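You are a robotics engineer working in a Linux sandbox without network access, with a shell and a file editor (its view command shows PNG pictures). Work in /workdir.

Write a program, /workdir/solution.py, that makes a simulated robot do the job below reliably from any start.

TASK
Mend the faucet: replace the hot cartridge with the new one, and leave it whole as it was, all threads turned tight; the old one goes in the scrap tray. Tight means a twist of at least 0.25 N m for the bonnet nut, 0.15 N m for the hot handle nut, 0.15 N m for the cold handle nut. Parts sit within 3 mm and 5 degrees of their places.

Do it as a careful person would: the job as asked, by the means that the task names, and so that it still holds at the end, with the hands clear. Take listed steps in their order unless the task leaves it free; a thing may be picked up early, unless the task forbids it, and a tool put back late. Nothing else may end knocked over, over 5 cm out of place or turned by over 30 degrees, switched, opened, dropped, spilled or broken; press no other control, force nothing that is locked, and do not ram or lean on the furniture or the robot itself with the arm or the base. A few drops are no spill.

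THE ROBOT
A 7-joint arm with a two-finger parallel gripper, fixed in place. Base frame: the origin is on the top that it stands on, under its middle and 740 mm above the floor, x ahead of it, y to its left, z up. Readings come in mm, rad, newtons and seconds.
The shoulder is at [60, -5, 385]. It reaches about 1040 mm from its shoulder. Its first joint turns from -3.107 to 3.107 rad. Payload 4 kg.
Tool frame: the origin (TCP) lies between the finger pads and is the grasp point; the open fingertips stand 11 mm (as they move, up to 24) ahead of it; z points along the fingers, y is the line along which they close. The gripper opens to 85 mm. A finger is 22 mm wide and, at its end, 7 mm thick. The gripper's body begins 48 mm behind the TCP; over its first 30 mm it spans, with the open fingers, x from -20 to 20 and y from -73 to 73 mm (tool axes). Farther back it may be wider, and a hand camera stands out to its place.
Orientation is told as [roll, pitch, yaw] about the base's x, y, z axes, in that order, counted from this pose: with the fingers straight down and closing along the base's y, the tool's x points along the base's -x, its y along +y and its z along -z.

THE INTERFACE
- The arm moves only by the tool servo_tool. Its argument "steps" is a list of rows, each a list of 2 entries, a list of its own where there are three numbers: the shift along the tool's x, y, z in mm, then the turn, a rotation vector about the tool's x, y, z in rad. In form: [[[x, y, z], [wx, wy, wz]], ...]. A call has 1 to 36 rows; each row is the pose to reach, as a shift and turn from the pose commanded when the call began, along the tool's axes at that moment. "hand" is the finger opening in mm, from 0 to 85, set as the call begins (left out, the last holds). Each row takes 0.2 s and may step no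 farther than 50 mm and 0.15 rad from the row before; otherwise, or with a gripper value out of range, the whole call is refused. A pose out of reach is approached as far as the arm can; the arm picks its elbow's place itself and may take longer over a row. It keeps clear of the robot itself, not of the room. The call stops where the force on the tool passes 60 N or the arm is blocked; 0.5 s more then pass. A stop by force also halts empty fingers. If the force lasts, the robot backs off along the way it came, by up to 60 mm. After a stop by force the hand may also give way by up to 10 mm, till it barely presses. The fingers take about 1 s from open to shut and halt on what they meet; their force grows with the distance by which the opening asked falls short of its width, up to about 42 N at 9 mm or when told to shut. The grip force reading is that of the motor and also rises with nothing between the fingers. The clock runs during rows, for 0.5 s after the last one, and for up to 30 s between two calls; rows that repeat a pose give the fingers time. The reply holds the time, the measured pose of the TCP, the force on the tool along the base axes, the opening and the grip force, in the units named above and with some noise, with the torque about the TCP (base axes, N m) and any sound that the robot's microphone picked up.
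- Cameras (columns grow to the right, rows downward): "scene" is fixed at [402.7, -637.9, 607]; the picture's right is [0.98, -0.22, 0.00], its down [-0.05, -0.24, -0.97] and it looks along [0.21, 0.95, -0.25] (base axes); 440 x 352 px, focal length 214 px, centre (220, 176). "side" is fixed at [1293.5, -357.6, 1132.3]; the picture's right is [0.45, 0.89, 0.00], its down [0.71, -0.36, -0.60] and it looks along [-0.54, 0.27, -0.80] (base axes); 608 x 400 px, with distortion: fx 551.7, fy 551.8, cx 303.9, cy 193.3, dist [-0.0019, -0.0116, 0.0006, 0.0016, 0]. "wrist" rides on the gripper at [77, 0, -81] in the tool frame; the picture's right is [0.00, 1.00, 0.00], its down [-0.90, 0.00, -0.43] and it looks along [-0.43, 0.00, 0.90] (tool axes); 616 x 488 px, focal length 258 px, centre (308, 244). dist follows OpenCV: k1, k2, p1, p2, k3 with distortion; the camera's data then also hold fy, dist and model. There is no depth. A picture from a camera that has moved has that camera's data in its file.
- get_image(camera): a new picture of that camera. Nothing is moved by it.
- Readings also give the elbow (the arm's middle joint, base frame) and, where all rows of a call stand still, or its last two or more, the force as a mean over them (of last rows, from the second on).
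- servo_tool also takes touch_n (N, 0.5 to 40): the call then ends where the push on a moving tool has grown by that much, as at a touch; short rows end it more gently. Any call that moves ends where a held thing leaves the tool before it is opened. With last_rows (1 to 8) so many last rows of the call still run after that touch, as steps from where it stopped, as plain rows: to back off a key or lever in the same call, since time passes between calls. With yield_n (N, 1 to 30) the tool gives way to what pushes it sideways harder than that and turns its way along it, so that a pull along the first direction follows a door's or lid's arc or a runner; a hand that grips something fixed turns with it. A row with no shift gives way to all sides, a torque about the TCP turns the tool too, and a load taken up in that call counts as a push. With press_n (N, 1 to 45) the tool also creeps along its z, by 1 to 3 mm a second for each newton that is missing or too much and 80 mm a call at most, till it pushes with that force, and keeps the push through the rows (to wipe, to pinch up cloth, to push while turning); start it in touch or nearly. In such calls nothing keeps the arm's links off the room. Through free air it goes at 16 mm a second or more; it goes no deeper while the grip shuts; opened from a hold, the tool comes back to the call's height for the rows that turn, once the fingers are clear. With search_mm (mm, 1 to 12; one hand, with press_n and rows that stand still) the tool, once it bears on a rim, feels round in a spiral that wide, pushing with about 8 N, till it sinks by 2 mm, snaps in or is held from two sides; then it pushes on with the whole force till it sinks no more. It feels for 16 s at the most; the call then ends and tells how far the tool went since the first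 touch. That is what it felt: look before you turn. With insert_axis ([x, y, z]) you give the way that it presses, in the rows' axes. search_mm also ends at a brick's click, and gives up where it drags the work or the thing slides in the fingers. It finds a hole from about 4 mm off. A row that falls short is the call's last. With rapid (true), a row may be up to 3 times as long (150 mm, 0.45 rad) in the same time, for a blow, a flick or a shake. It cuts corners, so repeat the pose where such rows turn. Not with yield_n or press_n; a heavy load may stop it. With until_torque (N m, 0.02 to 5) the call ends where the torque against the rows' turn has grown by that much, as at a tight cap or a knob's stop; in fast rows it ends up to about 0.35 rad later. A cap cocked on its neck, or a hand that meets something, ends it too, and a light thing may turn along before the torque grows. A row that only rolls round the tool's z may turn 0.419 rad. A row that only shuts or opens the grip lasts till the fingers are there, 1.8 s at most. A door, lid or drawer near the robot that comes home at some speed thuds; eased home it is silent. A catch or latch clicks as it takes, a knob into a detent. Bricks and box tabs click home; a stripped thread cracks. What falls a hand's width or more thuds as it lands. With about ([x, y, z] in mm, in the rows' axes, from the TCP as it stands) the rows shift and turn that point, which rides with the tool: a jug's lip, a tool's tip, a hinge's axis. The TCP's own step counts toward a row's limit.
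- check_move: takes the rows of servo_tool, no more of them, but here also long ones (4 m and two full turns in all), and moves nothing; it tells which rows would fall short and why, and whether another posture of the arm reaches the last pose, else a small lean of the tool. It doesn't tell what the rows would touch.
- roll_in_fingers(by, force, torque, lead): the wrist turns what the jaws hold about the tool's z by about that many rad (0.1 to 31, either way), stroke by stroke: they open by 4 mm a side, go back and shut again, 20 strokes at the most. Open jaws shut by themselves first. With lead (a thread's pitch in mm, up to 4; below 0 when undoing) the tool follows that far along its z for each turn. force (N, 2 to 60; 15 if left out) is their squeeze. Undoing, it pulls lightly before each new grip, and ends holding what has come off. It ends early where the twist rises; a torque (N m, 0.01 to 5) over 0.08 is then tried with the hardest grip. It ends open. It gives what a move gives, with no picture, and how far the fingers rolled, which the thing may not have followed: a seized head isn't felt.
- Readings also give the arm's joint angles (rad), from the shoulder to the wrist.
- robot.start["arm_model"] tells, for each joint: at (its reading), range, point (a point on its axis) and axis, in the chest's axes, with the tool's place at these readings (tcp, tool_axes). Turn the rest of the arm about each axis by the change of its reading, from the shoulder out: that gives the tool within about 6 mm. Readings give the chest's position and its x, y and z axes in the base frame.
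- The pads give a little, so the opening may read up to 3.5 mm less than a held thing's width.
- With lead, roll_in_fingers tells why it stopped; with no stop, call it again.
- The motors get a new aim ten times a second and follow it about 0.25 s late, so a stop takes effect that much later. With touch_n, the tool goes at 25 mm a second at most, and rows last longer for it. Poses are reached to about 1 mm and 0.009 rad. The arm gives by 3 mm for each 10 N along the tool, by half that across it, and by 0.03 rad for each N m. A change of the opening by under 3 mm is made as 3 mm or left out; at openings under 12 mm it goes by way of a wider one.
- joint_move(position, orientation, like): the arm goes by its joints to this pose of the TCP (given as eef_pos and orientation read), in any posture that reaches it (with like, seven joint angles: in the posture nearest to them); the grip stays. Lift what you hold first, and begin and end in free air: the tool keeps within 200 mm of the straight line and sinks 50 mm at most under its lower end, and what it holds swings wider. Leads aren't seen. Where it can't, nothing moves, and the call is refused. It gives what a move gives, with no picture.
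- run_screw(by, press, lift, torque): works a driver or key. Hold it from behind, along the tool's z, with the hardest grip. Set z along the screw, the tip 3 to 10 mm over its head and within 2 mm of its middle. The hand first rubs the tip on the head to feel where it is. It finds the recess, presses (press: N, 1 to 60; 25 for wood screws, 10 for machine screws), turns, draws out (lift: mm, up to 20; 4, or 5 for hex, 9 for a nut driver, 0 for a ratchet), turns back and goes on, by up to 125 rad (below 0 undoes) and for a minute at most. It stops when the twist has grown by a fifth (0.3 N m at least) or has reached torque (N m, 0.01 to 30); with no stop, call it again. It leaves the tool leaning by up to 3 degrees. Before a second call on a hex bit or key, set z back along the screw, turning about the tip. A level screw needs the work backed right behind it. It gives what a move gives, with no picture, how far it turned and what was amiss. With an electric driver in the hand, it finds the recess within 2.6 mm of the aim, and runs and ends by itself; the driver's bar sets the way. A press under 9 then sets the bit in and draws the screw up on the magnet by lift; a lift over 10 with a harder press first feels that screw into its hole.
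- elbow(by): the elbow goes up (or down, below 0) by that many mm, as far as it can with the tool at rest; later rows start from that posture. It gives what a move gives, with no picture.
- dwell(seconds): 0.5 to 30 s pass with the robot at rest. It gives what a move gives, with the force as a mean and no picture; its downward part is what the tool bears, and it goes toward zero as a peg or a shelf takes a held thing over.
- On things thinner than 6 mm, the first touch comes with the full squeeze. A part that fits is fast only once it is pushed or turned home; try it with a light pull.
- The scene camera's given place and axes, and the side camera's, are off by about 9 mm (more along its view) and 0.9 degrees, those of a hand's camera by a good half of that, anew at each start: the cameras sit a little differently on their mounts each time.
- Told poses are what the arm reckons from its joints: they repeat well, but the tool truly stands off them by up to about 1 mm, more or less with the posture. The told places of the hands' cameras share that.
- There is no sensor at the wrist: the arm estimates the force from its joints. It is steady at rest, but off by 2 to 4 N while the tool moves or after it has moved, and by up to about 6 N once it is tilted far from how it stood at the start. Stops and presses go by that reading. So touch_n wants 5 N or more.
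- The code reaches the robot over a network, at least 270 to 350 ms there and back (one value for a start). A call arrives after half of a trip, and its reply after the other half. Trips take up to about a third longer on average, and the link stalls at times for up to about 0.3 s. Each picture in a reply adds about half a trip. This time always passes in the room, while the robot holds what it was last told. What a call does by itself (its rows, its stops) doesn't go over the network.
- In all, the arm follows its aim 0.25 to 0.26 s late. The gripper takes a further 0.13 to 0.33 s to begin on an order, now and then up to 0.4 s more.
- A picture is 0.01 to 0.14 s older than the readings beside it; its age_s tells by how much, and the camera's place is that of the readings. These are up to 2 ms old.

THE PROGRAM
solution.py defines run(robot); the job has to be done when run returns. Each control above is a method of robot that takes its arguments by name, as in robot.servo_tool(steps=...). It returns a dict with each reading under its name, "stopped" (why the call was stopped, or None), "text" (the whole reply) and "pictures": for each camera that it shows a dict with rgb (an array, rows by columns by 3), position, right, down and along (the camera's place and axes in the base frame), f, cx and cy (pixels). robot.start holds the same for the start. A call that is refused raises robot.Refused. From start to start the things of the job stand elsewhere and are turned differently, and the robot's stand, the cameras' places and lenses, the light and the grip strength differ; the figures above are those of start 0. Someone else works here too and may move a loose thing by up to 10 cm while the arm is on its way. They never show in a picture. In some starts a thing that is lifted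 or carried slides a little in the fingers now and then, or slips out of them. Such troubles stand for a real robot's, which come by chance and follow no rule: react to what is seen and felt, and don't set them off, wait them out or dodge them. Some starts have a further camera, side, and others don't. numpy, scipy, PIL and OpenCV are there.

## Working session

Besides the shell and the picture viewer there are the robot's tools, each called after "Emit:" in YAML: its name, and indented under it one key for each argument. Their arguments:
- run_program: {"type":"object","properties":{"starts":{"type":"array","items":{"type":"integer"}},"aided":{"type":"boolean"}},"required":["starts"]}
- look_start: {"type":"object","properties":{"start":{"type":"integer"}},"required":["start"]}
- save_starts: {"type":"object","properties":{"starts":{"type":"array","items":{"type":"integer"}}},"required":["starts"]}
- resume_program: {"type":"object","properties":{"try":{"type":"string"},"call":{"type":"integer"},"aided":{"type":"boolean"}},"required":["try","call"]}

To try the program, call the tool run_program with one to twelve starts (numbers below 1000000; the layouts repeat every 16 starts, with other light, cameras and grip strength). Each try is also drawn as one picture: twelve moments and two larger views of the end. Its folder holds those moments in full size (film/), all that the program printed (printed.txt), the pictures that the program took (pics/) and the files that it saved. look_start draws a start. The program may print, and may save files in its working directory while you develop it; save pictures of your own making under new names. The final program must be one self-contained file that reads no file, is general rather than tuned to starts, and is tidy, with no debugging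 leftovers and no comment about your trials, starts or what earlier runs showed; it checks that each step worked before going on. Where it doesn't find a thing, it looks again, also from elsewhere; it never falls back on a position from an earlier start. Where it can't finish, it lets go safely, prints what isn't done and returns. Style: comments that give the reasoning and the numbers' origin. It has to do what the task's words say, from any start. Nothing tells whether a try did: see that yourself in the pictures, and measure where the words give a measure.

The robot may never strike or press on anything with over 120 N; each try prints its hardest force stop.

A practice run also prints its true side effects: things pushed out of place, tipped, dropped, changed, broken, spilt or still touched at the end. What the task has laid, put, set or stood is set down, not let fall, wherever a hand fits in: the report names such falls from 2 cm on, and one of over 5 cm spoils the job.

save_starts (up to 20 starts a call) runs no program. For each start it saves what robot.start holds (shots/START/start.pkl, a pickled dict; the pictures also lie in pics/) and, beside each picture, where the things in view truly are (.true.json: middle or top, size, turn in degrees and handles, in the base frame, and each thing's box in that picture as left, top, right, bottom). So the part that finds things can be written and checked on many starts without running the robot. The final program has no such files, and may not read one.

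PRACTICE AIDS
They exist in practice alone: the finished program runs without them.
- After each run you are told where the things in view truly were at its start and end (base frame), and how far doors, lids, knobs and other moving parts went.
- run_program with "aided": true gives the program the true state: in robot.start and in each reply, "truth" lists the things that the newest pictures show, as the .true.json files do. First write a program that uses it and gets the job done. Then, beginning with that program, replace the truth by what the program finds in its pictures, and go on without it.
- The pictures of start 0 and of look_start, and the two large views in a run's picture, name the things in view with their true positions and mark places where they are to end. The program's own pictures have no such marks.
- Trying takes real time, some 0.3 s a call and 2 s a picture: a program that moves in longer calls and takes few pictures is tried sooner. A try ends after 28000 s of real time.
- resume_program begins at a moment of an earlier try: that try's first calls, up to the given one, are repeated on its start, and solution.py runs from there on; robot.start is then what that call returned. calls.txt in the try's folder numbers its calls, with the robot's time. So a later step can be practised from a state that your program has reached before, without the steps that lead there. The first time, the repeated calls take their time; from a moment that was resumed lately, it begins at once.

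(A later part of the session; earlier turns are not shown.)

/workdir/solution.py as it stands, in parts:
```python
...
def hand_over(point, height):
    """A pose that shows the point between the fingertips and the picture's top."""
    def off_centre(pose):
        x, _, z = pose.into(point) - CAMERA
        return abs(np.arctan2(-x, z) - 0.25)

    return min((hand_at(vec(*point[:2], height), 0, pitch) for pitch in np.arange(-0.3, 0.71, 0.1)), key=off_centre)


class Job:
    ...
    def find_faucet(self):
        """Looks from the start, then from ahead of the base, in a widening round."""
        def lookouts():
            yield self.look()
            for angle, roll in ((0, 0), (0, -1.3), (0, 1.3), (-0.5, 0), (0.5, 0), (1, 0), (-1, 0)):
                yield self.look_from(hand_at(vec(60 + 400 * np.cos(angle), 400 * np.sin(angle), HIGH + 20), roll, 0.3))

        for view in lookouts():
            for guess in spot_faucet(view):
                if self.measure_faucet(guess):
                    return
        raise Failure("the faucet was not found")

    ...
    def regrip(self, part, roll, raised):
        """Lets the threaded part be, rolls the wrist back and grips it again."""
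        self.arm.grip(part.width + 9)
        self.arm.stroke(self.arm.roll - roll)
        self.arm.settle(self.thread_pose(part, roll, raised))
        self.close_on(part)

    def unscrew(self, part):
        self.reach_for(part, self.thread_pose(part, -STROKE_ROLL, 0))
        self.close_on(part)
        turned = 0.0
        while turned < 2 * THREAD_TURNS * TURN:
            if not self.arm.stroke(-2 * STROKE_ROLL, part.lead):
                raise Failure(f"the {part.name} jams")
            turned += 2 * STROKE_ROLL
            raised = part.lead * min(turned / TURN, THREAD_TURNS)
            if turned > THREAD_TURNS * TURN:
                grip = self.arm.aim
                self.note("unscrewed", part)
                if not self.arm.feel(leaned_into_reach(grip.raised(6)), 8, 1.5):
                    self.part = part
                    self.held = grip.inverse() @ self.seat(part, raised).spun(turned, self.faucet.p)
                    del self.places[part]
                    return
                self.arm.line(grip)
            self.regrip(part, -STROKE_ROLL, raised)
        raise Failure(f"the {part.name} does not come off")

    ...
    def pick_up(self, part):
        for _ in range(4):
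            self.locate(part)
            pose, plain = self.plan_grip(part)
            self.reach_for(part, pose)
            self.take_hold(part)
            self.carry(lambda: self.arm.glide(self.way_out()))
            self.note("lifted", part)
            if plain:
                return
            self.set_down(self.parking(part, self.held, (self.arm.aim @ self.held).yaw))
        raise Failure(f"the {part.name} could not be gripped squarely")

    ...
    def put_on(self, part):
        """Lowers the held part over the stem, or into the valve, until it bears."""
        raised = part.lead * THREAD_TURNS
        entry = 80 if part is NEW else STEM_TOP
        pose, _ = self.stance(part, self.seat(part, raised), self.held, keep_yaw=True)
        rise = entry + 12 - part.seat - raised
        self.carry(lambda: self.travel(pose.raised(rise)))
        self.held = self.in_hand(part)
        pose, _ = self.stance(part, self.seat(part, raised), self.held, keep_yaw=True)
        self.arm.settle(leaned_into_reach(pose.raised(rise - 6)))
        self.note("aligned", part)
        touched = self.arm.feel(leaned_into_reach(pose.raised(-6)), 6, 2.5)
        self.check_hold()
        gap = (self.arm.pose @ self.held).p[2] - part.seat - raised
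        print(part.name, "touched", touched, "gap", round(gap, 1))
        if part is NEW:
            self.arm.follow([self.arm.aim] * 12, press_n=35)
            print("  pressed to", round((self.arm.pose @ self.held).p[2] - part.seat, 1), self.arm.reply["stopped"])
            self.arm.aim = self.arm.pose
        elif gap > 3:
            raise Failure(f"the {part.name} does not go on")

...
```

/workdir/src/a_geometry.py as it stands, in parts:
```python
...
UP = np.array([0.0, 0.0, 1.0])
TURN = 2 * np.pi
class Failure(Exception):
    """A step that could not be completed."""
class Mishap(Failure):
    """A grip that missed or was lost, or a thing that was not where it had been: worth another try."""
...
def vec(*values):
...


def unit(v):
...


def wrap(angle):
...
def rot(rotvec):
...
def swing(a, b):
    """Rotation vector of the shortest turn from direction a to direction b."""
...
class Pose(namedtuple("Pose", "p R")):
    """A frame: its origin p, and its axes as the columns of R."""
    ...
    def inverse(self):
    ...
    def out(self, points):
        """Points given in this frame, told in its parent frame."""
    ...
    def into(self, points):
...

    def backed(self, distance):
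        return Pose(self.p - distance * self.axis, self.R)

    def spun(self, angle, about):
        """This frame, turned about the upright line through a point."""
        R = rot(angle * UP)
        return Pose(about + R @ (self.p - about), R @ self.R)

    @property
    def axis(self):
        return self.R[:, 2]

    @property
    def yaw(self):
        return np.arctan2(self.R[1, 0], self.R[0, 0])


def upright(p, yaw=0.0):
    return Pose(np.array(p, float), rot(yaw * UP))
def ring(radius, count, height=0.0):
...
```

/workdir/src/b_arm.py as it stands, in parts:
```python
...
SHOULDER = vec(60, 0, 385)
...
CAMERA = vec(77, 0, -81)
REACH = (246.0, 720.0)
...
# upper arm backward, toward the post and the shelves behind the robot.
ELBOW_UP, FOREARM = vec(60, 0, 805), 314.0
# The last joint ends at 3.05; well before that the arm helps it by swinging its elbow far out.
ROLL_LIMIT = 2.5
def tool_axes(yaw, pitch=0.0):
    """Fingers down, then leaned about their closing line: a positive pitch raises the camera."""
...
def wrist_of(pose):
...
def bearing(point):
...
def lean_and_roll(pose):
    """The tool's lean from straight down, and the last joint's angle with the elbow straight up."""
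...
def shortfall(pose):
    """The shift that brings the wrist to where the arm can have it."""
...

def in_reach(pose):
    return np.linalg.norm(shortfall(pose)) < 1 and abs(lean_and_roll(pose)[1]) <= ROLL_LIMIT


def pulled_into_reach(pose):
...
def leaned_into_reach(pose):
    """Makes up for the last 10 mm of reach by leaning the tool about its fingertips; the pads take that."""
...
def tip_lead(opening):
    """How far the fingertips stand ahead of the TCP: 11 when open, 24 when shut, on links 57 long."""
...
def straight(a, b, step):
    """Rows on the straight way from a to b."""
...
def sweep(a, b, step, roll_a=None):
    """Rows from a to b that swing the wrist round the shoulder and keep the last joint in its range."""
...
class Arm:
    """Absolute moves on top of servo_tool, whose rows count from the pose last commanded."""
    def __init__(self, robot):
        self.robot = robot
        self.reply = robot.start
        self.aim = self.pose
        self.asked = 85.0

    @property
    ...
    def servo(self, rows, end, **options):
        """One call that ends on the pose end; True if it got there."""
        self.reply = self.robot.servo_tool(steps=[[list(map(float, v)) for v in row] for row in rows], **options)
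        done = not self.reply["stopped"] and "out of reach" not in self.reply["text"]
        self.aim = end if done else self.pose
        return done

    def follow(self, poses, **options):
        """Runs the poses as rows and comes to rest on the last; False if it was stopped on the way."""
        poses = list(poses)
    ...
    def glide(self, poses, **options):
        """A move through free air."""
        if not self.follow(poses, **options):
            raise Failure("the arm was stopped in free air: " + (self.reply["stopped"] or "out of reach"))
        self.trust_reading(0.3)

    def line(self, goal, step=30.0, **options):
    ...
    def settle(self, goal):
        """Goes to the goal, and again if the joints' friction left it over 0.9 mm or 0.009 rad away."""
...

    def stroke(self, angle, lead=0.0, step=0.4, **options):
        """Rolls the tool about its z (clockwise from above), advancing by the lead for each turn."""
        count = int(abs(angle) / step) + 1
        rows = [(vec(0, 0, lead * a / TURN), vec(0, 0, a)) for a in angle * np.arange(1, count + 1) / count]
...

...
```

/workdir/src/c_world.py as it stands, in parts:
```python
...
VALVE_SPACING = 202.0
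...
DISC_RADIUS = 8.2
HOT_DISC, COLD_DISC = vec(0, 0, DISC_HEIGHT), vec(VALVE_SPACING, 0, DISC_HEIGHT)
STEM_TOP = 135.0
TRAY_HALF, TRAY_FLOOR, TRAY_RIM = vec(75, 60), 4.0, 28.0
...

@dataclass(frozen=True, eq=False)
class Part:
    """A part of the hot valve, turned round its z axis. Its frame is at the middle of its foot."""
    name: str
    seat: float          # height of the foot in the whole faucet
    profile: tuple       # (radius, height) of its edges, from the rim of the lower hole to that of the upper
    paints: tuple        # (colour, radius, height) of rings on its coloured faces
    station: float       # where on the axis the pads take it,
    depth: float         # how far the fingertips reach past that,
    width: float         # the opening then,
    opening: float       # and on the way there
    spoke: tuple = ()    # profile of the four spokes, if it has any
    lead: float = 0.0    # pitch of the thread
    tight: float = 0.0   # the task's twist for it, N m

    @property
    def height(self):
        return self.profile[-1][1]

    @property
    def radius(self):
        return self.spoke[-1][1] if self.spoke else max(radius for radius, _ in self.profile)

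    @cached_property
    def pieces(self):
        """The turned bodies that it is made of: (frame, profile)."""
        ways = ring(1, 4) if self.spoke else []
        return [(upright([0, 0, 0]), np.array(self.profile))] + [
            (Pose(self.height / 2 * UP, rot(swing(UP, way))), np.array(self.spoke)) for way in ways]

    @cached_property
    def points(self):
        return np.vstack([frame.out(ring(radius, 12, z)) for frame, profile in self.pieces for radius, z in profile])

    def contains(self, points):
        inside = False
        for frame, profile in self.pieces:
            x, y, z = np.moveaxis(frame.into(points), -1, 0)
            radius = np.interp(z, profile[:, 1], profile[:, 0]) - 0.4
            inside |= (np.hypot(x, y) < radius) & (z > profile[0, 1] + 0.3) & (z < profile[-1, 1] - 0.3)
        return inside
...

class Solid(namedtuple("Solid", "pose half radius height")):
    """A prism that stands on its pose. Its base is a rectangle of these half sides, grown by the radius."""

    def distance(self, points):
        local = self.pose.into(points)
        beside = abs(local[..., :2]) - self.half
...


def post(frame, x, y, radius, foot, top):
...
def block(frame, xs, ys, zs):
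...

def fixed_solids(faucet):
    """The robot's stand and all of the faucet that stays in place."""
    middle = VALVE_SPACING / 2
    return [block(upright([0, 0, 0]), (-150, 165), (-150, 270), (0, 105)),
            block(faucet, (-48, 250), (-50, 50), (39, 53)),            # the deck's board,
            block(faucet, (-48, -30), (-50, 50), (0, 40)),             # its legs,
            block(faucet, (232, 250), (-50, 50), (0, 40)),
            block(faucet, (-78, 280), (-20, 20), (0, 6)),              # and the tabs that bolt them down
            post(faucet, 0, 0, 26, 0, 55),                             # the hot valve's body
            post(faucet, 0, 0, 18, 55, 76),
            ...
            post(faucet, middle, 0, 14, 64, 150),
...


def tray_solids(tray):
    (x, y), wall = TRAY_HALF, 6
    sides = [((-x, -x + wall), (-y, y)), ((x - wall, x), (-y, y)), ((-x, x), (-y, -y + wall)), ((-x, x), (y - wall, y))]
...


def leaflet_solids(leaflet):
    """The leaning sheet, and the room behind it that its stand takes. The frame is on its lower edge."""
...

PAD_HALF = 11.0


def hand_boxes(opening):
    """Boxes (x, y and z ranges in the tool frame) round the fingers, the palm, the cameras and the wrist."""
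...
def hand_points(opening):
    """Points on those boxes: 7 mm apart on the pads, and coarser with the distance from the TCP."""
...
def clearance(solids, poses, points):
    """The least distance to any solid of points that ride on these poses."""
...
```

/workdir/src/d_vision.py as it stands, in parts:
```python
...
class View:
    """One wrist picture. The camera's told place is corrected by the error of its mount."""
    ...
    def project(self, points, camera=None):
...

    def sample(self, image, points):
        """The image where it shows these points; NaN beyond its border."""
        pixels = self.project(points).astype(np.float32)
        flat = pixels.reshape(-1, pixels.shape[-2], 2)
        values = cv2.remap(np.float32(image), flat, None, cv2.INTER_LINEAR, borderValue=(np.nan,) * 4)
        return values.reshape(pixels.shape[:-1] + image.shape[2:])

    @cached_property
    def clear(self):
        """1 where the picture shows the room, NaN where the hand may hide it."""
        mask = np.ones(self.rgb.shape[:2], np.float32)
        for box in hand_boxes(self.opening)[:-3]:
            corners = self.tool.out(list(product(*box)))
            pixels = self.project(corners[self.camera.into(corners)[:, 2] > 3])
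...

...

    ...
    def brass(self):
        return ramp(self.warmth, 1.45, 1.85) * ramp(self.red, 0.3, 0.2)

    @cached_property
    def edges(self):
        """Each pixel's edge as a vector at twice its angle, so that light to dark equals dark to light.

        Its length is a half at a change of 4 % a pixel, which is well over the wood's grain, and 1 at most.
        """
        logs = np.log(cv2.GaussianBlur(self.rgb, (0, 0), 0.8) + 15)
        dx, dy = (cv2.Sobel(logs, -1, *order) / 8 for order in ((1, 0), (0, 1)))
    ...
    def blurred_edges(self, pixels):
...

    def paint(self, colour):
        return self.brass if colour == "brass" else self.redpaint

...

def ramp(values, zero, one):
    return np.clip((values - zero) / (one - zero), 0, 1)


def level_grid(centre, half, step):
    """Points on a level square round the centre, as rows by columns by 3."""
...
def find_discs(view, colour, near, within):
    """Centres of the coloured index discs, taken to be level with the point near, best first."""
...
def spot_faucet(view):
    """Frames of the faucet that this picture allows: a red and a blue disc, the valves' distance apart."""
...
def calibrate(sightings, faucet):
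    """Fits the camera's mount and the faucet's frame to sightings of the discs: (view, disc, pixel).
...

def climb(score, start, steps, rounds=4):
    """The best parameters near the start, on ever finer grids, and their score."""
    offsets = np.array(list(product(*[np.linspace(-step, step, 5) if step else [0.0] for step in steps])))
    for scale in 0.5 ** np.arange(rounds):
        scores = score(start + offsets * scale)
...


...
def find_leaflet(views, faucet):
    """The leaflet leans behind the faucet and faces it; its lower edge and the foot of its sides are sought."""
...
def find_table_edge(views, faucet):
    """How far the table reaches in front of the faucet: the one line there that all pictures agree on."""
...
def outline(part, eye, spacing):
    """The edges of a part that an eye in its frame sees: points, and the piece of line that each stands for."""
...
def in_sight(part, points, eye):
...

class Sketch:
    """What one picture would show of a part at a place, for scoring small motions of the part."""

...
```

View /tmp/a.png

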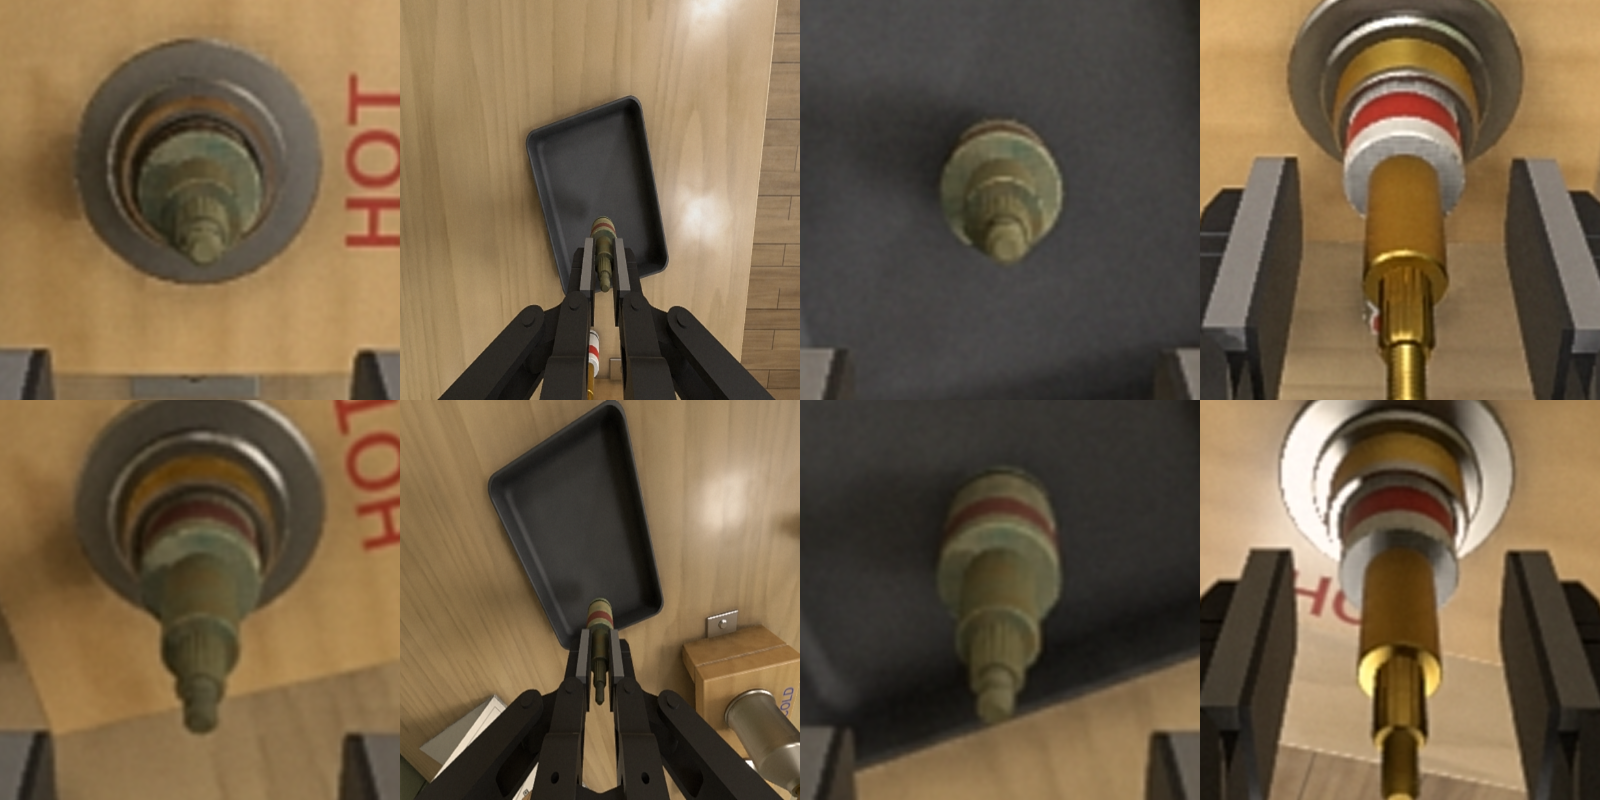

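```bash
cd /workdir && cp -r src /tmp/src_v1 && python3 - <<'E'
import re
def sub(path, old, new, count=1):
    s=open(path).read()
    assert old in s, (path, old[:60])
    open(path,'w').write(s.replace(old,new,count))

# ---- geometry
sub('src/a_geometry.py','''    def backed(self, distance):''','''    def shifted(self, shift):
        return Pose(self.p + shift, self.R)

    def backed(self, distance):''')
sub('src/a_geometry.py','''    @property
    def yaw(self):''','''    @property
    def tilt(self):
        return np.arccos(np.clip(self.R[2, 2], -1, 1))

    @property
    def yaw(self):''')

# ---- arm
sub('src/b_arm.py','''ELBOW_UP, FOREARM = vec(60, 0, 805), 314.0
''','''UPPER_ARM, FOREARM = 420.0, 314.0
ELBOW_UP = SHOULDER + UPPER_ARM * UP
''')
sub('src/b_arm.py','''def in_reach(pose):
    return np.linalg.norm(shortfall(pose)) < 1 and abs(lean_and_roll(pose)[1]) <= ROLL_LIMIT
''','''def wrist_bend(pose):
    """The angle between the forearm and the tool, with the elbow straight up."""
    offset = wrist_of(pose) - SHOULDER
    distance = np.linalg.norm(offset)
    dip = np.arccos(np.clip((distance ** 2 + FOREARM ** 2 - UPPER_ARM ** 2) / (2 * distance * FOREARM), -1, 1))
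    return np.arccos(np.clip(pose.axis @ rot(dip * unit(np.cross(UP, offset))) @ unit(offset), -1, 1))


def in_reach(pose):
    """The wrist bends by 2.04 at most. A lean turns the fifth joint, which uses up roll of the seventh."""
    lean, roll = lean_and_roll(pose)
    return (np.linalg.norm(shortfall(pose)) < 1 and wrist_bend(pose) < 1.9
            and abs(roll) <= ROLL_LIMIT - max(np.linalg.norm(lean) - 0.15, 0))
''')
sub('src/b_arm.py','''        self.asked = 85.0
''','''        self.loaded = False
''')
sub('src/b_arm.py','''    @property
    def force(self):
        return np.array(self.reply.get("mean force", self.reply["contact_force"]), float)

    @property
    def twist(self):
        """Torque on the tool about the vertical; positive against a clockwise turn seen from above."""
        return self.reply["wrist_torque"][2]

''','')
sub('src/b_arm.py','''        self.aim = end if done else self.pose
        return done
''','''        self.aim = end if done else self.pose
        if self.loaded and (self.opening < 3 or "left the tool" in self.reply["text"]):
            raise Mishap("it slipped out of the fingers")
        return done
''')
sub('src/b_arm.py','''            raise Failure("the arm was stopped in free air: "''','''            raise Mishap("the arm was stopped in free air: "''')
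s=open('src/b_arm.py').read()
s=s[:s.index('    def stroke(self')]+'''    def stroke(self, angle, lead=0.0):
        """Rolls the tool about its z (clockwise from above), advancing by the lead for each turn."""
        count = int(abs(angle) / 0.4) + 1
        rows = [(vec(0, 0, lead * a / TURN), vec(0, 0, a)) for a in angle * np.arange(1, count + 1) / count]
        if not self.servo(rows, self.aim @ Pose(rows[-1][0], rot(rows[-1][1]))):
            raise Mishap("the wrist was stopped in a turn")

    def twist(self, angle, torque, lead):
        """Turns a nut on by the angle at most, and opens; True if it stood the torque."""
        self.reply = self.robot.roll_in_fingers(by=angle, force=40, torque=torque, lead=lead)
        self.aim = self.pose
        return "rose to the torque" in (self.reply["stopped"] or "")

    def feel(self, goal, force=6.0, step=2.0):
        """Goes slowly toward the goal; True if a touch ended the move."""
        return not self.follow(straight(self.aim, goal, step), touch_n=force)

    def press(self, force, **options):
        """Pushes along the fingers for 3 s."""
        self.follow([self.aim] * 14, press_n=force, **options)
        self.aim = self.pose

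    def grip(self, opening):
        self.servo([(np.zeros(3), np.zeros(3))], self.aim, hand=float(opening))

    def wait(self, seconds):
        self.reply = self.robot.dwell(seconds=seconds)

    def picture(self):
        return self.robot.get_image(camera="wrist")["pictures"]["wrist"]
'''
open('src/b_arm.py','w').write(s)

# ---- world
s=open('src/c_world.py').read()
a=s.index('@dataclass(frozen=True, eq=False)'); b=s.index('class Solid(')
s=s[:a]+'''@dataclass(frozen=True, eq=False)
class Part:
    """A part of the hot valve, turned round its z axis. Its frame is at the middle of its foot."""
    name: str
    seat: float          # height of the foot in the whole faucet
    profile: tuple       # (radius, height) of its edges, from the rim of the lower hole to that of the upper
    paints: tuple        # (colour, radius, height) of rings on its coloured faces
    tips: float          # height of the fingertips over the foot when it is gripped from above,
    width: float         # and the opening then
    waist: float         # height of the middle of its widest stretch, where it is gripped when it has fallen
    spoke: tuple = ()    # profile of the four spokes, if it has any
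    lead: float = 0.0    # pitch of the thread
    tight: float = 0.0   # the task's twist for it, N m

    @property
    def height(self):
        return self.profile[-1][1]

    @property
    def middle(self):
        return self.height / 2 * UP

    @property
    def radius(self):
        return self.spoke[-1][1] if self.spoke else max(radius for radius, _ in self.profile)

    @cached_property
    def pieces(self):
        """The turned bodies that it is made of: (frame, profile)."""
        ways = ring(1, 4) if self.spoke else []
        return [(upright([0, 0, 0]), np.array(self.profile))] + [
            (Pose(self.middle, rot(swing(UP, way))), np.array(self.spoke)) for way in ways]

    @cached_property
    def points(self):
        return np.vstack([frame.out(ring(radius, 16, z)) for frame, profile in self.pieces for radius, z in profile])

    def contains(self, points):
        """Which points lie inside it, by more than the few tenths that keep its own edges outside."""
        inside = False
        for frame, profile in self.pieces:
            x, y, z = np.moveaxis(frame.into(points), -1, 0)
            radius = np.interp(z, profile[:, 1], profile[:, 0]) - 0.4
            inside |= (np.hypot(x, y) < radius) & (z > profile[0, 1] + 0.3) & (z < profile[-1, 1] - 0.3)
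        return inside

    def solids(self, place):
        steps = [((self.radius, 0), (0, self.height))] if self.spoke else zip(self.profile, self.profile[1:])
        return [post(place, 0, 0, max(r0, r1), z0, z1) for (r0, z0), (r1, z1) in steps if z1 > z0]

    def resting(self, attitude, spot):
        """Its place in this attitude, with its middle over the spot and its lowest point level with it."""
        return Pose(spot - attitude @ self.middle * [1, 1, 0] - (self.points @ attitude[2]).min() * UP, attitude)

    @cached_property
    def attitudes(self):
        """The ways that it can come to rest, upright first, so finely stepped that its ends move by 6 mm."""
        step = 6 / max(self.radius, self.height / 2)
        if self.spoke:
            return [rot(yaw * UP) for yaw in np.arange(0, TURN / 4, step)]
        on_end = [np.eye(3), rot([0, np.pi, 0])][:1 + (self.height < 3 * self.radius)]
        return on_end + [rot(yaw * UP) @ rot([0, np.pi / 2, 0]) for yaw in np.arange(0, TURN, step)]


NUT = Part("handle nut", 128, ((2.5, 0), (12.2, 0), (12.2, 8.5), (DISC_RADIUS, 14)),
           (("red", 6.5, 14),), tips=2.5, width=25, waist=5, lead=0.8, tight=0.15)
HANDLE = Part("cross handle", 114, ((4.3, 0), (9.8, 0), (9.8, 14), (4.3, 14)), (), tips=2.8, width=31, waist=7,
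              spoke=((3.7, 10), (3.7, 21), (5, 23), (5, 27), (3, 30)))
BELL = Part("trim bell", 55, ((22, 0), (24, 0), (23.2, 39.5), (11.2, 52), (10.5, 55), (7.1, 55)), (),
            tips=23, width=48, waist=22)
BONNET = Part("bonnet nut", 64, ((15, 0), (19.2, 0), (17, 29), (6.9, 29)),
              (("brass", 17, 0), ("brass", 18.6, 8), ("brass", 17.7, 20), ("brass", 12, 29)),
              tips=14, width=38.5, waist=15, lead=1.5, tight=0.25)
NEW = Part("new cartridge", 56,
           ((11, 0), (11, 18), (11, 26.5), (11, 33), (6.1, 33), (6.1, 57), (3.8, 57), (3.8, 69), (2.5, 69), (2.5, 78.5)),
           (("red", 11, 22), ("brass", 6.1, 41), ("brass", 6.1, 50), ("brass", 3.8, 63)), tips=38, width=12.8, waist=22)
OLD = replace(NEW, name="old cartridge", paints=(("green", 11, 30), ("green", 6.1, 45), ("green", 3.8, 63)))
COVERS = (NUT, HANDLE, BELL, BONNET)


'''+s[b:]
s=s.replace('''def fixed_solids(faucet):
    """The robot's stand and all of the faucet that stays in place."""
    middle = VALVE_SPACING / 2
    return [block(upright([0, 0, 0]), (-150, 165), (-150, 270), (0, 105)),
            block(faucet, (-48, 250), (-50, 50), (39, 53)),            # the deck's board,
            block(faucet, (-48, -30), (-50, 50), (0, 40)),             # its legs,
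            block(faucet, (232, 250), (-50, 50), (0, 40)),
            block(faucet, (-78, 280), (-20, 20), (0, 6)),              # and the tabs that bolt them down
''','''TABLE = block(upright([0, 0, 0]), (-2000, 2000), (-2000, 2000), (-40, 0))
ROBOT_STAND = block(upright([0, 0, 0]), (-150, 165), (-150, 270), (0, 105))


def deck_board(faucet):
    return block(faucet, (-48, 250), (-50, 50), (39, 53))


def faucet_solids(faucet):
    """All of the faucet that stays in place."""
    middle = VALVE_SPACING / 2
    return [deck_board(faucet),
            block(faucet, (-48, -30), (-50, 50), (0, 40)),             # the deck's legs,
            block(faucet, (232, 250), (-50, 50), (0, 40)),
            block(faucet, (-78, -48), (-20, 20), (0, 6)),              # and the tabs that bolt them down
            block(faucet, (250, 280), (-20, 20), (0, 6)),
''')
s=s.replace('''def tray_solids(tray):
''','''def tray_floor(tray):
    return block(tray, *np.outer(TRAY_HALF, [-1, 1]), (0, TRAY_FLOOR))


def tray_solids(tray):
''')
s=s.replace('''    def distance(self, points):
        local''','''    @property
    def top(self):
        return self.pose.p[2] + self.height

    def distance(self, points):
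        local''')
s+='''

class Grip(namedtuple("Grip", "part held width")):
    """How the pads have a part: its frame in the tool's, and the opening then."""

    @property
    def opening(self):
        """The opening on the way to it: 12 mm to spare on each side."""
        return round(self.width + 24)

    @property
    def body(self):
        return self.held.out(self.part.points)

    @property
    def way_in(self):
        """From this far back the fingertips are 12 mm short of the part."""
        return tip_lead(self.width) - self.body[:, 2].min() + 12


def grip_on(part, place, R, aside=0.0, higher=0.0, next_up=UP):
    """The tool's pose with the axes R on a part, and the grip.

    The pads reach 6 mm past the grip's point on the part's axis. The fingertips' corners stay off what the
    part rests on now, and off what it will rest on once the direction next_up has been turned upward.
    """
    standing = place.tilt < STANDING
    point, width, gap = ((part.tips + higher + 6, part.width, part.tips + higher) if standing
                         else (part.waist, max(2 * part.radius, part.width), 2.5))
    tips = place.out(point * UP) - R @ [aside, 0, -6]
    for up in (UP, next_up):
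        tips += up * max((place.out(part.points) @ up).min() + gap + PAD_HALF * abs(R[:, 0] @ up) - tips @ up, 0)
    pose = leaned_into_reach(Pose(tips - tip_lead(width) * R[:, 2], R))
    return pose, Grip(part, pose.inverse() @ place, width)
'''
s=s.replace('''PAD_HALF = 11.0
''','''PAD_HALF = 11.0
# A part that is tilted by less than this stands; one that is within this of half a turn stands on its head.
STANDING = 0.25
''')
open('src/c_world.py','w').write(s)

# ---- vision
s=open('src/d_vision.py').read()
s=s.replace('''        return ramp(self.warmth, 1.45, 1.85) * ramp(self.red, 0.3, 0.2)
''','''        return ramp(self.warmth, 1.45, 1.85) * ramp(self.red, 0.3, 0.2)

    @cached_property
    def green(self):
        """Verdigris: red exceeds green far less than it does on the wood."""
        smooth = cv2.GaussianBlur(self.rgb, (0, 0), 0.7) + 12
        excess = np.log(smooth[..., 0] / smooth[..., 1])
        return ramp(excess / np.median(excess[self.warmth > 0.8]), 0.6, 0.3) * ramp(self.warmth, 0.4, 0.6)
''')
a=s.index('    def paint(self, colour):'); b=s.index('def ramp(')
s=s[:a]+'''    @cached_property
    def scarlet(self):
        return ramp(self.red, 0.06, 0.22) * self.clear


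'''+s[b:]
a=s.index('class Sketch:')
s=s[:a]+'''def unhidden(points, eye, solids):
    ways = (eye - points)[:, None] * np.linspace(0.15, 0.9, 16)[:, None] ** 2
    return np.all([np.ones(len(points), bool)] + [solid.distance(points[:, None] + ways).min(axis=1) > 0
                                                  for solid in solids], axis=0)


class Sketch:
    """What one picture would show of a part at a place, for scoring small motions of the part.

    A motion is a row of six: a shift, and a turn about the part's middle.
    """

    def __init__(self, view, part, place, solids=(), spacing=2.0):
        self.view, self.pivot = view, place.out(part.middle)
        eye = place.into(view.camera.p)
        points, lines = outline(part, eye, spacing)
        drawn = view.project(place.out(points + lines)) - view.project(place.out(points))
        self.scale = view.focal / max(view.camera.into(self.pivot)[2], 1)
        self.whole = np.linalg.norm(drawn, axis=1).sum() / self.scale
        seen = unhidden(place.out(points), view.camera.p, solids)
        self.points, drawn = place.out(points[seen]), drawn[seen]
        self.lengths = np.linalg.norm(drawn, axis=1) / self.scale
        doubled = 2 * np.arctan2(drawn[:, 1], drawn[:, 0])
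        self.normals = -np.column_stack([np.cos(doubled), np.sin(doubled)])
        rings = [(colour, ring(radius, 12, height)) for colour, radius, height in part.paints]
        self.paints = [(getattr(view, colour), place.out(dots[in_sight(part, dots, eye)])) for colour, dots in rings]

    def sample(self, image, points, motions):
        turns = Rotation.from_rotvec(motions[:, 3:]).as_matrix()
        moved = (points - self.pivot) @ turns.transpose(0, 2, 1) + (self.pivot + motions[:, :3])[:, None]
        return self.view.sample(image, moved)

    def edge_hits(self, motions, blur):
        image = self.view.blurred_edges(min(round(blur * self.scale), 6))
        return (self.sample(image, self.points, motions) * self.normals).sum(axis=2)

    def score(self, motions, blur):
        """Millimetres of outline that lie on a like edge; a dot of the right colour counts as 1.5 of them."""
        score = np.nan_to_num(self.edge_hits(motions, blur)) @ self.lengths
        for image, dots in self.paints:
            score += 1.5 * np.nan_to_num(self.sample(image, dots, motions)).sum(axis=1)
        return score

    def tally(self):
        """The length of outline that is matched, that is in the picture, and that there is."""
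        hits = self.edge_hits(np.zeros((1, 6)), 0)[0]
        shown = np.isfinite(hits)
        return hits[shown] @ self.lengths[shown], self.lengths[shown].sum(), self.whole


Fit = namedtuple("Fit", "place score agreement shown")


def freedoms(shifts=(), turns=()):
    return np.array([np.r_[shift, 0, 0, 0] for shift in shifts] + [np.r_[0, 0, 0, turn] for turn in turns])


def on_the_level(part, place, reach=3.0):
    """The freedoms of a part at rest; a yaw counts only if it shows."""
    shows = part.spoke or STANDING < place.tilt < np.pi - STANDING
    return freedoms(reach * np.eye(3)[:2], [0.15 * UP] if shows else [])


def refine(views, part, place, free, solids=()):
    """Moves the place within the freedoms, rows of motions that span the search, to fit the pictures."""
    for blur, share in ((2, 1), (1, 0.4), (0, 0.15)):
        sketches = [Sketch(view, part, place, solids) for view in views]
        best, score = climb(lambda mix: sum(sketch.score(mix @ free, blur) for sketch in sketches),
                            np.zeros(len(free)), np.full(len(free), share), 3, 5 if len(free) < 5 else 3)
        motion, pivot = best @ free, sketches[0].pivot
        place = Pose(pivot + motion[:3] + rot(motion[3:]) @ (place.p - pivot), rot(motion[3:]) @ place.R)
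    matched, shown, whole = np.sum([Sketch(view, part, place, solids).tally() for view in views], axis=0)
    return Fit(place, score, matched / max(shown, 1), shown / whole)


TILE = 48.0


def scan(views, part, attitudes, centre, half, tops, solids):
    """Places where the part may rest round the centre, best first: one for each tile of each top.

    The outline changes little within a tile, so one sketch serves all of it.
    """
    found, shifts = [], level_grid(np.zeros(3), min(TILE / 2, half), 3.0).reshape(-1, 3)
    thickness = min(part.radius, part.height / 2)
    for top in tops:
        for tile in level_grid(vec(*centre[:2], top.top), half // TILE * TILE, TILE).reshape(-1, 3):
            room = np.min([solid.distance(tile + shifts + thickness * UP) for solid in solids], axis=0)
            usable = shifts[(top.distance(tile + shifts) < 1) & (room > thickness - 5)]
            useful = [view for view in views if np.isfinite(view.sample(view.clear, tile + usable)).any()]
            options = []
            for attitude in attitudes if useful else []:
                place = part.resting(attitude, tile)
                scores = sum(Sketch(view, part, place, spacing=4).score(freedoms(usable), 1.5) for view in useful)
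                options.append((scores.max(), place.shifted(usable[scores.argmax()])))
            found += sorted(options, key=lambda option: -option[0])[:2]
    return [place for _, place in sorted(found, key=lambda option: -option[0])]
'''
s=s.replace('''def climb(score, start, steps, rounds=4):
    """The best parameters near the start, on ever finer grids, and their score."""
    offsets = np.array(list(product(*[np.linspace(-step, step, 5) if step else [0.0] for step in steps])))
''','''def climb(score, start, steps, rounds=4, count=5):
    """The best parameters near the start, on ever finer grids, and their score."""
    offsets = np.array(list(product(*[np.linspace(-step, step, count) for step in steps])))
''')
s=s.replace('''        pixels = self.project(points).astype(np.float32)
        flat =''','''        pixels = self.project(points).astype(np.float32)
        if not pixels.size:
            return np.zeros(pixels.shape[:-1] + image.shape[2:])
        flat =''')
open('src/d_vision.py','w').write(s)
s=open('src/c_world.py').read().replace('("red", ','("scarlet", '); open('src/c_world.py','w').write(s)
E
cat > src/e_job.py <<'E'


# ---------------------------------------------------------------------------------------- planning

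# What the hand keeps from other things: where there is room, where there is enough, and at the least.
ROOMY, ENOUGH, TIGHT = 15.0, 5.0, 2.0
# Above this height of the TCP the hand clears everything on the table, the leaflet (265) included.
HIGH = 340.0
LEANS = (0, 0.15, -0.15, 0.3, -0.3, 0.45, -0.45, 0.65, 0.9)
# Near the table the camera limits the lean to about -0.6 and the wrist to about 1.1. So a part is turned
# by a quarter at a time: taken at one of these leans and set down a quarter turn on.
TURNING_LEANS = (-0.55, -0.45, 1.02)

# A way to take a part: the tool's pose, the grip, the room left to the hand, the attitude in which to set
# the part down, and whether that brings it nearer to being held upright and squarely.
Plan = namedtuple("Plan", "pose grip room rest direct")


def facing(point, roll, pitch=0.0):
    """Tool axes over a point; with roll 0 the camera is on the side away from the base."""
    return tool_axes(bearing(point) + roll - np.pi, pitch)


def hand_at(point, roll=0.0, pitch=0.0):
    return pulled_into_reach(Pose(np.array(point, float), facing(point, roll, pitch)))


def hand_over(point, height):
    """A pose that shows the point between the fingertips and the picture's top."""
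    def off_centre(pose):
        x, _, z = pose.into(point) - CAMERA
        return abs(np.arctan2(-x, z) - 0.25)

    return min((hand_at(vec(*point[:2], height), 0, pitch) for pitch in np.arange(-0.3, 0.71, 0.1)), key=off_centre)


class Bench:
    """Where the things are, and what room they leave."""

    def __init__(self, faucet):
        self.faucet = faucet
        self.tray = self.leaflet = self.table_edge = None
        self.seats = {part: faucet.raised(part.seat) for part in COVERS + (OLD, NEW)}
        self.places = {part: self.seats[part] for part in COVERS + (OLD,)}

    def on_valve(self, place):
        return np.linalg.norm((place.p - self.faucet.p)[:2]) < 15 and place.p[2] > 50

    def in_tray(self, part):
        x, y, z = abs(self.tray.into(self.places[part].out(part.points))).max(axis=0)
        return x < TRAY_HALF[0] and y < TRAY_HALF[1] and z < part.height + TRAY_RIM

    def solids(self, without=None):
        return ([ROBOT_STAND] + faucet_solids(self.faucet)
                + (leaflet_solids(self.leaflet) if self.leaflet else [])
                + (tray_solids(self.tray) if self.tray else [])
                + [solid for part, place in self.places.items() if part is not without for solid in part.solids(place)])

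    def tops(self):
        return [TABLE, tray_floor(self.tray), deck_board(self.faucet)]

    def route(self, start, goal, points, roll):
        """Rows up, across and down, as low as the things on the way allow."""
        solids = self.solids() + [TABLE]
        for height in np.arange(min(start.p[2], goal.p[2]), HIGH + 60, 20):
            a, b = (pulled_into_reach(pose.raised(max(height - pose.p[2], 0))) for pose in (start, goal))
            across = [a] + sweep(a, b, 22, roll)
            if clearance(solids, across, points) >= 10:
                break
        return straight(start, a, 20) + across + straight(b, goal, 20)

    def vantage(self, point, roll, distance):
        """A pose that shows the point just beyond the fingertips, from this far or as near as there is room."""
        solids = self.solids() + [TABLE]
        for farther, pitch in product(np.arange(0, 250, 30), (0, 0.3)):
            R = facing(point, roll, pitch)
            pose = pulled_into_reach(Pose(point - R @ (CAMERA + (distance + farther) * vec(-0.3, 0, 0.95)), R))
            if clearance(solids, [pose], hand_points(85)) > 25:
                break
        return pose

    def room_for(self, pose, grip):
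        """What the open hand keeps from other things on its way to the pose."""
        if not in_reach(pose):
            return -np.inf
        hover = pose.backed(grip.way_in)
        way = [pose, pose.backed(grip.way_in / 2), hover, hover.raised(30), hover.raised(70)]
        return min(clearance(self.solids(without=grip.part), way, hand_points(grip.opening)), ROOMY)

    def plan(self, part, place, lean, aside=0.0, higher=0.0, turning=False):
        """The best yaw for a grip of this kind, or None. The fingers close level and square to the part's axis."""
        tilt, quarters = place.tilt, round(place.tilt / (TURN / 4))
        if turning:
            quarters = int(tilt > 2)
        on_end = not STANDING < tilt < np.pi - STANDING
        heading = np.arctan2(*place.axis[1::-1])
        first, count = (place.yaw + TURN / 8, 4) if part.spoke else (place.yaw, 24) if on_end else (heading, 2)
        plans = []
        for yaw in first + np.arange(count) * TURN / count:
            R = tool_axes(yaw, lean)
            topward = unit((R[:, 0] if on_end else place.axis) * [1, 1, 0])
            turn = rot(swing(place.axis, (UP, topward, -UP)[quarters]))
            pose, grip = grip_on(part, place, R, aside, higher, turn[2])
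            hand, body = pose.out(hand_points(round(grip.width))), place.out(part.points)
            if all((hand @ up).min() > (body @ up).min() for up in (UP, turn[2])):
                direct = turning or (tilt < STANDING and not (lean or aside or higher))
                plans.append(Plan(pose, grip, self.room_for(pose, grip), turn @ place.R, direct))
        return max(plans, key=lambda plan: plan.room - lean_and_roll(plan.pose)[1] ** 2, default=None)

    def plans(self, part, place):
        """Ways to take the part that leave the hand some room: direct ones, then ever more awkward ones."""
        standing = place.tilt < STANDING
        kinds = [] if standing else [(lean, 0, 0, True) for lean in TURNING_LEANS]
        kinds += sorted(product(LEANS, (0, 6, -6), (0, 10) if standing and part.height > 50 else (0,)),
                        key=lambda kind: abs(kind[0]) + abs(kind[1]) / 25 + kind[2] / 30)
        cramped = []
        for plan in filter(None, (self.plan(part, place, *kind) for kind in kinds)):
            if plan.room >= ENOUGH:
                yield plan
            elif plan.room >= TIGHT:
                cramped.append(plan)
        yield from sorted(cramped, key=lambda plan: -plan.room)

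    def stance(self, grip, place):
        """The best tool pose with the held part at the place, at any yaw that will do, and the room there."""
        count = 4 if grip.part.spoke else 24
        poses = [(abs(spin), leaned_into_reach(place.spun(spin, place.out(grip.part.middle)) @ grip.held.inverse()))
                 for spin in wrap(np.arange(count) * TURN / count)]
        rated = [(self.room_for(pose, grip), spin, pose) for spin, pose in poses]
        # The handle goes back as it was, spoke for spoke, unless the wrist cannot turn that far.
        weight = 6 if grip.part.spoke else 1
        room, _, pose = max(rated, key=lambda option: option[0] - weight * option[1] - lean_and_roll(option[2])[1] ** 2)
        return pose, room

    def free_spots(self, part, near):
        """Places on the table, best first: near the point, with room all round, and well off the edge."""
        grid = np.array(list(product(np.arange(-400, 601, 15), np.arange(self.table_edge + 52, 320, 15), [0.0])))
        spots = self.faucet.out(grid)
        solids = self.solids(without=part) + [tray_floor(self.tray)]
        # The hand needs room over the new cartridge while all the rest stands about.
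        solids += [post(self.places[NEW], 0, 0, 50, 0, 80)] if part is not NEW and NEW in self.places else []
        room = np.min([solid.distance(spots + height * UP) for solid in solids for height in (5, 50)], axis=0)
        reach = np.linalg.norm((spots - SHOULDER)[:, :2], axis=1)
        cost = (np.linalg.norm((spots - near)[:, :2], axis=1) + 3 * np.maximum(70 - room, 0)
                + 1.5 * np.maximum(self.table_edge + 110 - grid[:, 1], 0))
        usable = (room > 45) & (reach > REACH[0] + 15) & (reach < REACH[1] - 40)
        return spots[usable][np.argsort(cost[usable])]

    def parking(self, grip, rest, near):
        """A tool pose that rests the held part on the table where it can be taken again directly."""
        for spot in self.free_spots(grip.part, near):
            pose, room = self.stance(grip, grip.part.resting(rest, spot))
            place = pose @ grip.held
            kind = (0,) if place.tilt < STANDING else (TURNING_LEANS[0], 0, 0, True)
            again = room >= 10 and self.plan(grip.part, place, *kind)
            if again and again.room >= 8:
                return pose
        raise Failure(f"there is no room on the table for the {grip.part.name}")

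    def tray_stance(self, grip, rest):
        """A tool pose that rests the held part in the tray, as near to its middle as can be; or None."""
        spots = np.array(list(product((0, -20, 20, -40, 40), (0, -13, 13, -26, 26), [TRAY_FLOOR])))
        for spot in spots[np.argsort(np.linalg.norm(spots, axis=1))]:
            pose, room = self.stance(grip, grip.part.resting(rest, self.tray.out(spot)))
            if room >= 8 and clearance(self.solids(without=grip.part), [pose], grip.body) >= 8:
                return pose
        return None

    def way_out(self, start, grip):
        """Rows that lift the held part by 60 mm, first sideways where something overhangs it."""
        start, solids, options = start.raised(3), self.solids(), []
        for shift in np.vstack([np.zeros(3)] + [ring(distance, 12) for distance in (10, 25, 45)]):
            aside = start.shifted(shift)
            rows = straight(start, aside, 5) + straight(aside, pulled_into_reach(aside.raised(60)), 10)
            room = min(clearance(solids, rows, hand_points(round(grip.width))), clearance(solids, rows, grip.body) + 4, 8)
            above = min(clearance(solids, rows[-6:] + [rows[-1].raised(50)], grip.body), 8)
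            options.append((room + above - 0.03 * np.linalg.norm(shift), rows))
        return [start] + max(options, key=lambda option: option[0])[1]


# --------------------------------------------------------------------------------------------- job

# Both threads take four turns. A stroke of the wrist goes from this roll to its opposite.
THREAD_TURNS, STROKE_ROLL = 4, 2.2
# The share of its outline that a part's edges must match.
MATCH = 0.25


class Job:
    def __init__(self, robot):
        self.arm = Arm(robot)
        self.mount_error = upright([0, 0, 0])
        self.bench = self.grip = self.rest = None

    # -- looking

    def travel(self, goal):
        points = np.vstack([hand_points(round(self.arm.opening))] + ([self.grip.body] if self.grip else []))
        self.arm.glide(self.bench.route(self.arm.aim, goal, points, self.arm.roll))

    def look(self):
        return View(self.arm.picture(), self.arm.pose, self.arm.opening, self.mount_error)

    def look_from(self, pose):
        if self.bench:
            self.travel(pose)
        else:
            self.arm.glide(sweep(self.arm.aim, pose, 35, self.arm.roll))
        return self.look()

    def look_round(self, point, distance):
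        rolls = vec(1.4, 0, -1.4) * (1 if self.arm.roll > 0 else -1)
        return [self.look_from(self.bench.vantage(point, roll, distance)) for roll in rolls]

    def find_faucet(self):
        """Looks from the start, then from ahead of the base, in a widening round."""
        def lookouts():
            yield self.look()
            for angle, roll in ((0, 0), (0, -1.3), (0, 1.3), (-0.5, 0), (0.5, 0), (1, 0), (-1, 0)):
                yield self.look_from(hand_at(vec(60 + 400 * np.cos(angle), 400 * np.sin(angle), HIGH + 20), roll, 0.3))

        for view in lookouts():
            for guess in spot_faucet(view):
                overviews = self.measure_faucet(guess)
                if overviews:
                    return overviews
        raise Failure("the faucet was not found")

    def measure_faucet(self, guess):
        """Calibrates on the index discs, from high up along the deck and then from all round the hot one."""
        sightings = []

        def sight(pose):
            view = self.look_from(pose)
            for disc, colour in ((HOT_DISC, view.red), (COLD_DISC, view.blue)):
                for centre in find_discs(view, colour, guess.out(disc), 40)[:1]:
                    sightings.append((view, disc, view.project(centre)))
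            return view

        overviews = [sight(hand_over(guess.out([x, 0, 0]), HIGH)) for x in (340, 120, -80)]
        if len(sightings) < 3:
            return None
        self.mount_error, guess, _ = calibrate(sightings, guess)
        close_ups = [sight(hand_at(guess.out([0, 0, height]), roll)) for roll, height in
                     ((-1, 290), (-1.4, 240), (-2.1, 180), (-1.05, 180), (0, 180), (1.05, 180), (2.1, 180), (1.4, 240))]
        self.mount_error, faucet, miss = calibrate(sightings, guess)
        if miss > 1.5 or len(sightings) < 8:
            return None
        for view in overviews + close_ups:
            view.camera = view.told @ self.mount_error
        self.bench = Bench(faucet)
        # The handle turns freely on the stem, so the way that its spokes point has to be noted.
        guesses = [self.bench.seats[HANDLE].spun(yaw, faucet.p) for yaw in np.arange(-0.6, 0.7, 0.4)]
        fits = [refine(close_ups[2:7], HANDLE, guess, freedoms(turns=[0.2 * UP])) for guess in guesses]
        self.bench.seats[HANDLE] = self.bench.places[HANDLE] = max(fits, key=lambda fit: fit.score).place
        return overviews

    def survey(self, views):
        bench = self.bench
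        leaflet, score = find_leaflet(views, bench.faucet)
        bench.leaflet = leaflet if score > 0.3 else None
        bench.table_edge = find_table_edge(views, bench.faucet)
        self.find_tray(views, bench.faucet.out([150, 50, 0]), 450)
        middle = bench.faucet.out([150, 0, 0])
        guesses = scan(views, NEW, NEW.attitudes[:1], middle, 450, [TABLE], bench.solids())
        if not any(self.examine(NEW, guess) for guess in guesses[:1]):
            self.search(NEW, middle)

    def find_tray(self, views, near, within):
        lookouts = [self.bench.faucet.out([x, y, 0]) for x in (450, 150, -200) for y in (0, 200)]
        while True:
            tray, score = find_tray(views, near, within)
            if score > 0.5:
                self.bench.tray = tray
                return
            if not lookouts:
                raise Failure("the scrap tray was not found")
            near, within = lookouts.pop(0), 250
            views = [self.look_from(hand_over(near, HIGH))]

    def recognise(self, part, views, guesses):
        """The best fit that starts from one of these places."""
        solids = self.bench.solids(without=part)
        fits = [refine(views, part, guess, on_the_level(part, guess), solids) for guess in guesses]
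        return max(fits, key=lambda fit: fit.score)

    def candidates(self, part, views, near, half):
        bench = self.bench
        guesses = scan(views, part, part.attitudes, near, half, bench.tops(), bench.solids(without=part))[:6]
        if np.linalg.norm((near - bench.faucet.p)[:2]) < half + 20:
            guesses += [Pose(bench.seats[part].p + height * UP, attitude) for height in {0, part.lead * THREAD_TURNS}
                        for attitude in part.attitudes if attitude[2, 2] > 0.9]
        return guesses

    def examine(self, part, guess):
        """Looks closely at a place from three sides, and notes the part's place if it is there."""
        bench, middle = self.bench, guess.out(part.middle)
        bench.places[part] = guess
        views = self.look_round(middle, 175)
        del bench.places[part]
        fit = self.recognise(part, views, [guess] + self.candidates(part, views, middle, 18))
        # It may lean on something; then it fits clearly better once it is free to tilt and rise.
        turns = 0.2 * fit.place.R.T[:2 + bool(part.spoke)]
        loose = refine(views, part, fit.place, freedoms(4 * np.eye(3), turns), bench.solids())
        fit = loose if loose.score > 1.15 * fit.score else fit
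        if fit.agreement > MATCH:
            bench.places[part] = fit.place
        return part in bench.places

    def search(self, part, near):
        """Looks for a lost part round this point, then over the rest of the table."""
        bench = self.bench
        bench.places.pop(part, None)
        grid = bench.faucet.out(list(product(np.arange(-350, 651, 200), (bench.table_edge + 80, 110, 300), [0])))
        grid = grid[(np.linalg.norm(grid, axis=1) < 900) & (ROBOT_STAND.distance(grid) > 40)]
        for centre in [near * [1, 1, 0], *sorted(grid, key=lambda point: np.linalg.norm(point - near))]:
            views = self.look_round(centre, 290)
            fit = self.recognise(part, views, self.candidates(part, views, centre, 150))
            if fit.agreement > 0.6 * MATCH and self.examine(part, fit.place):
                return
        raise Failure(f"the {part.name} was not found")

    def track(self, part):
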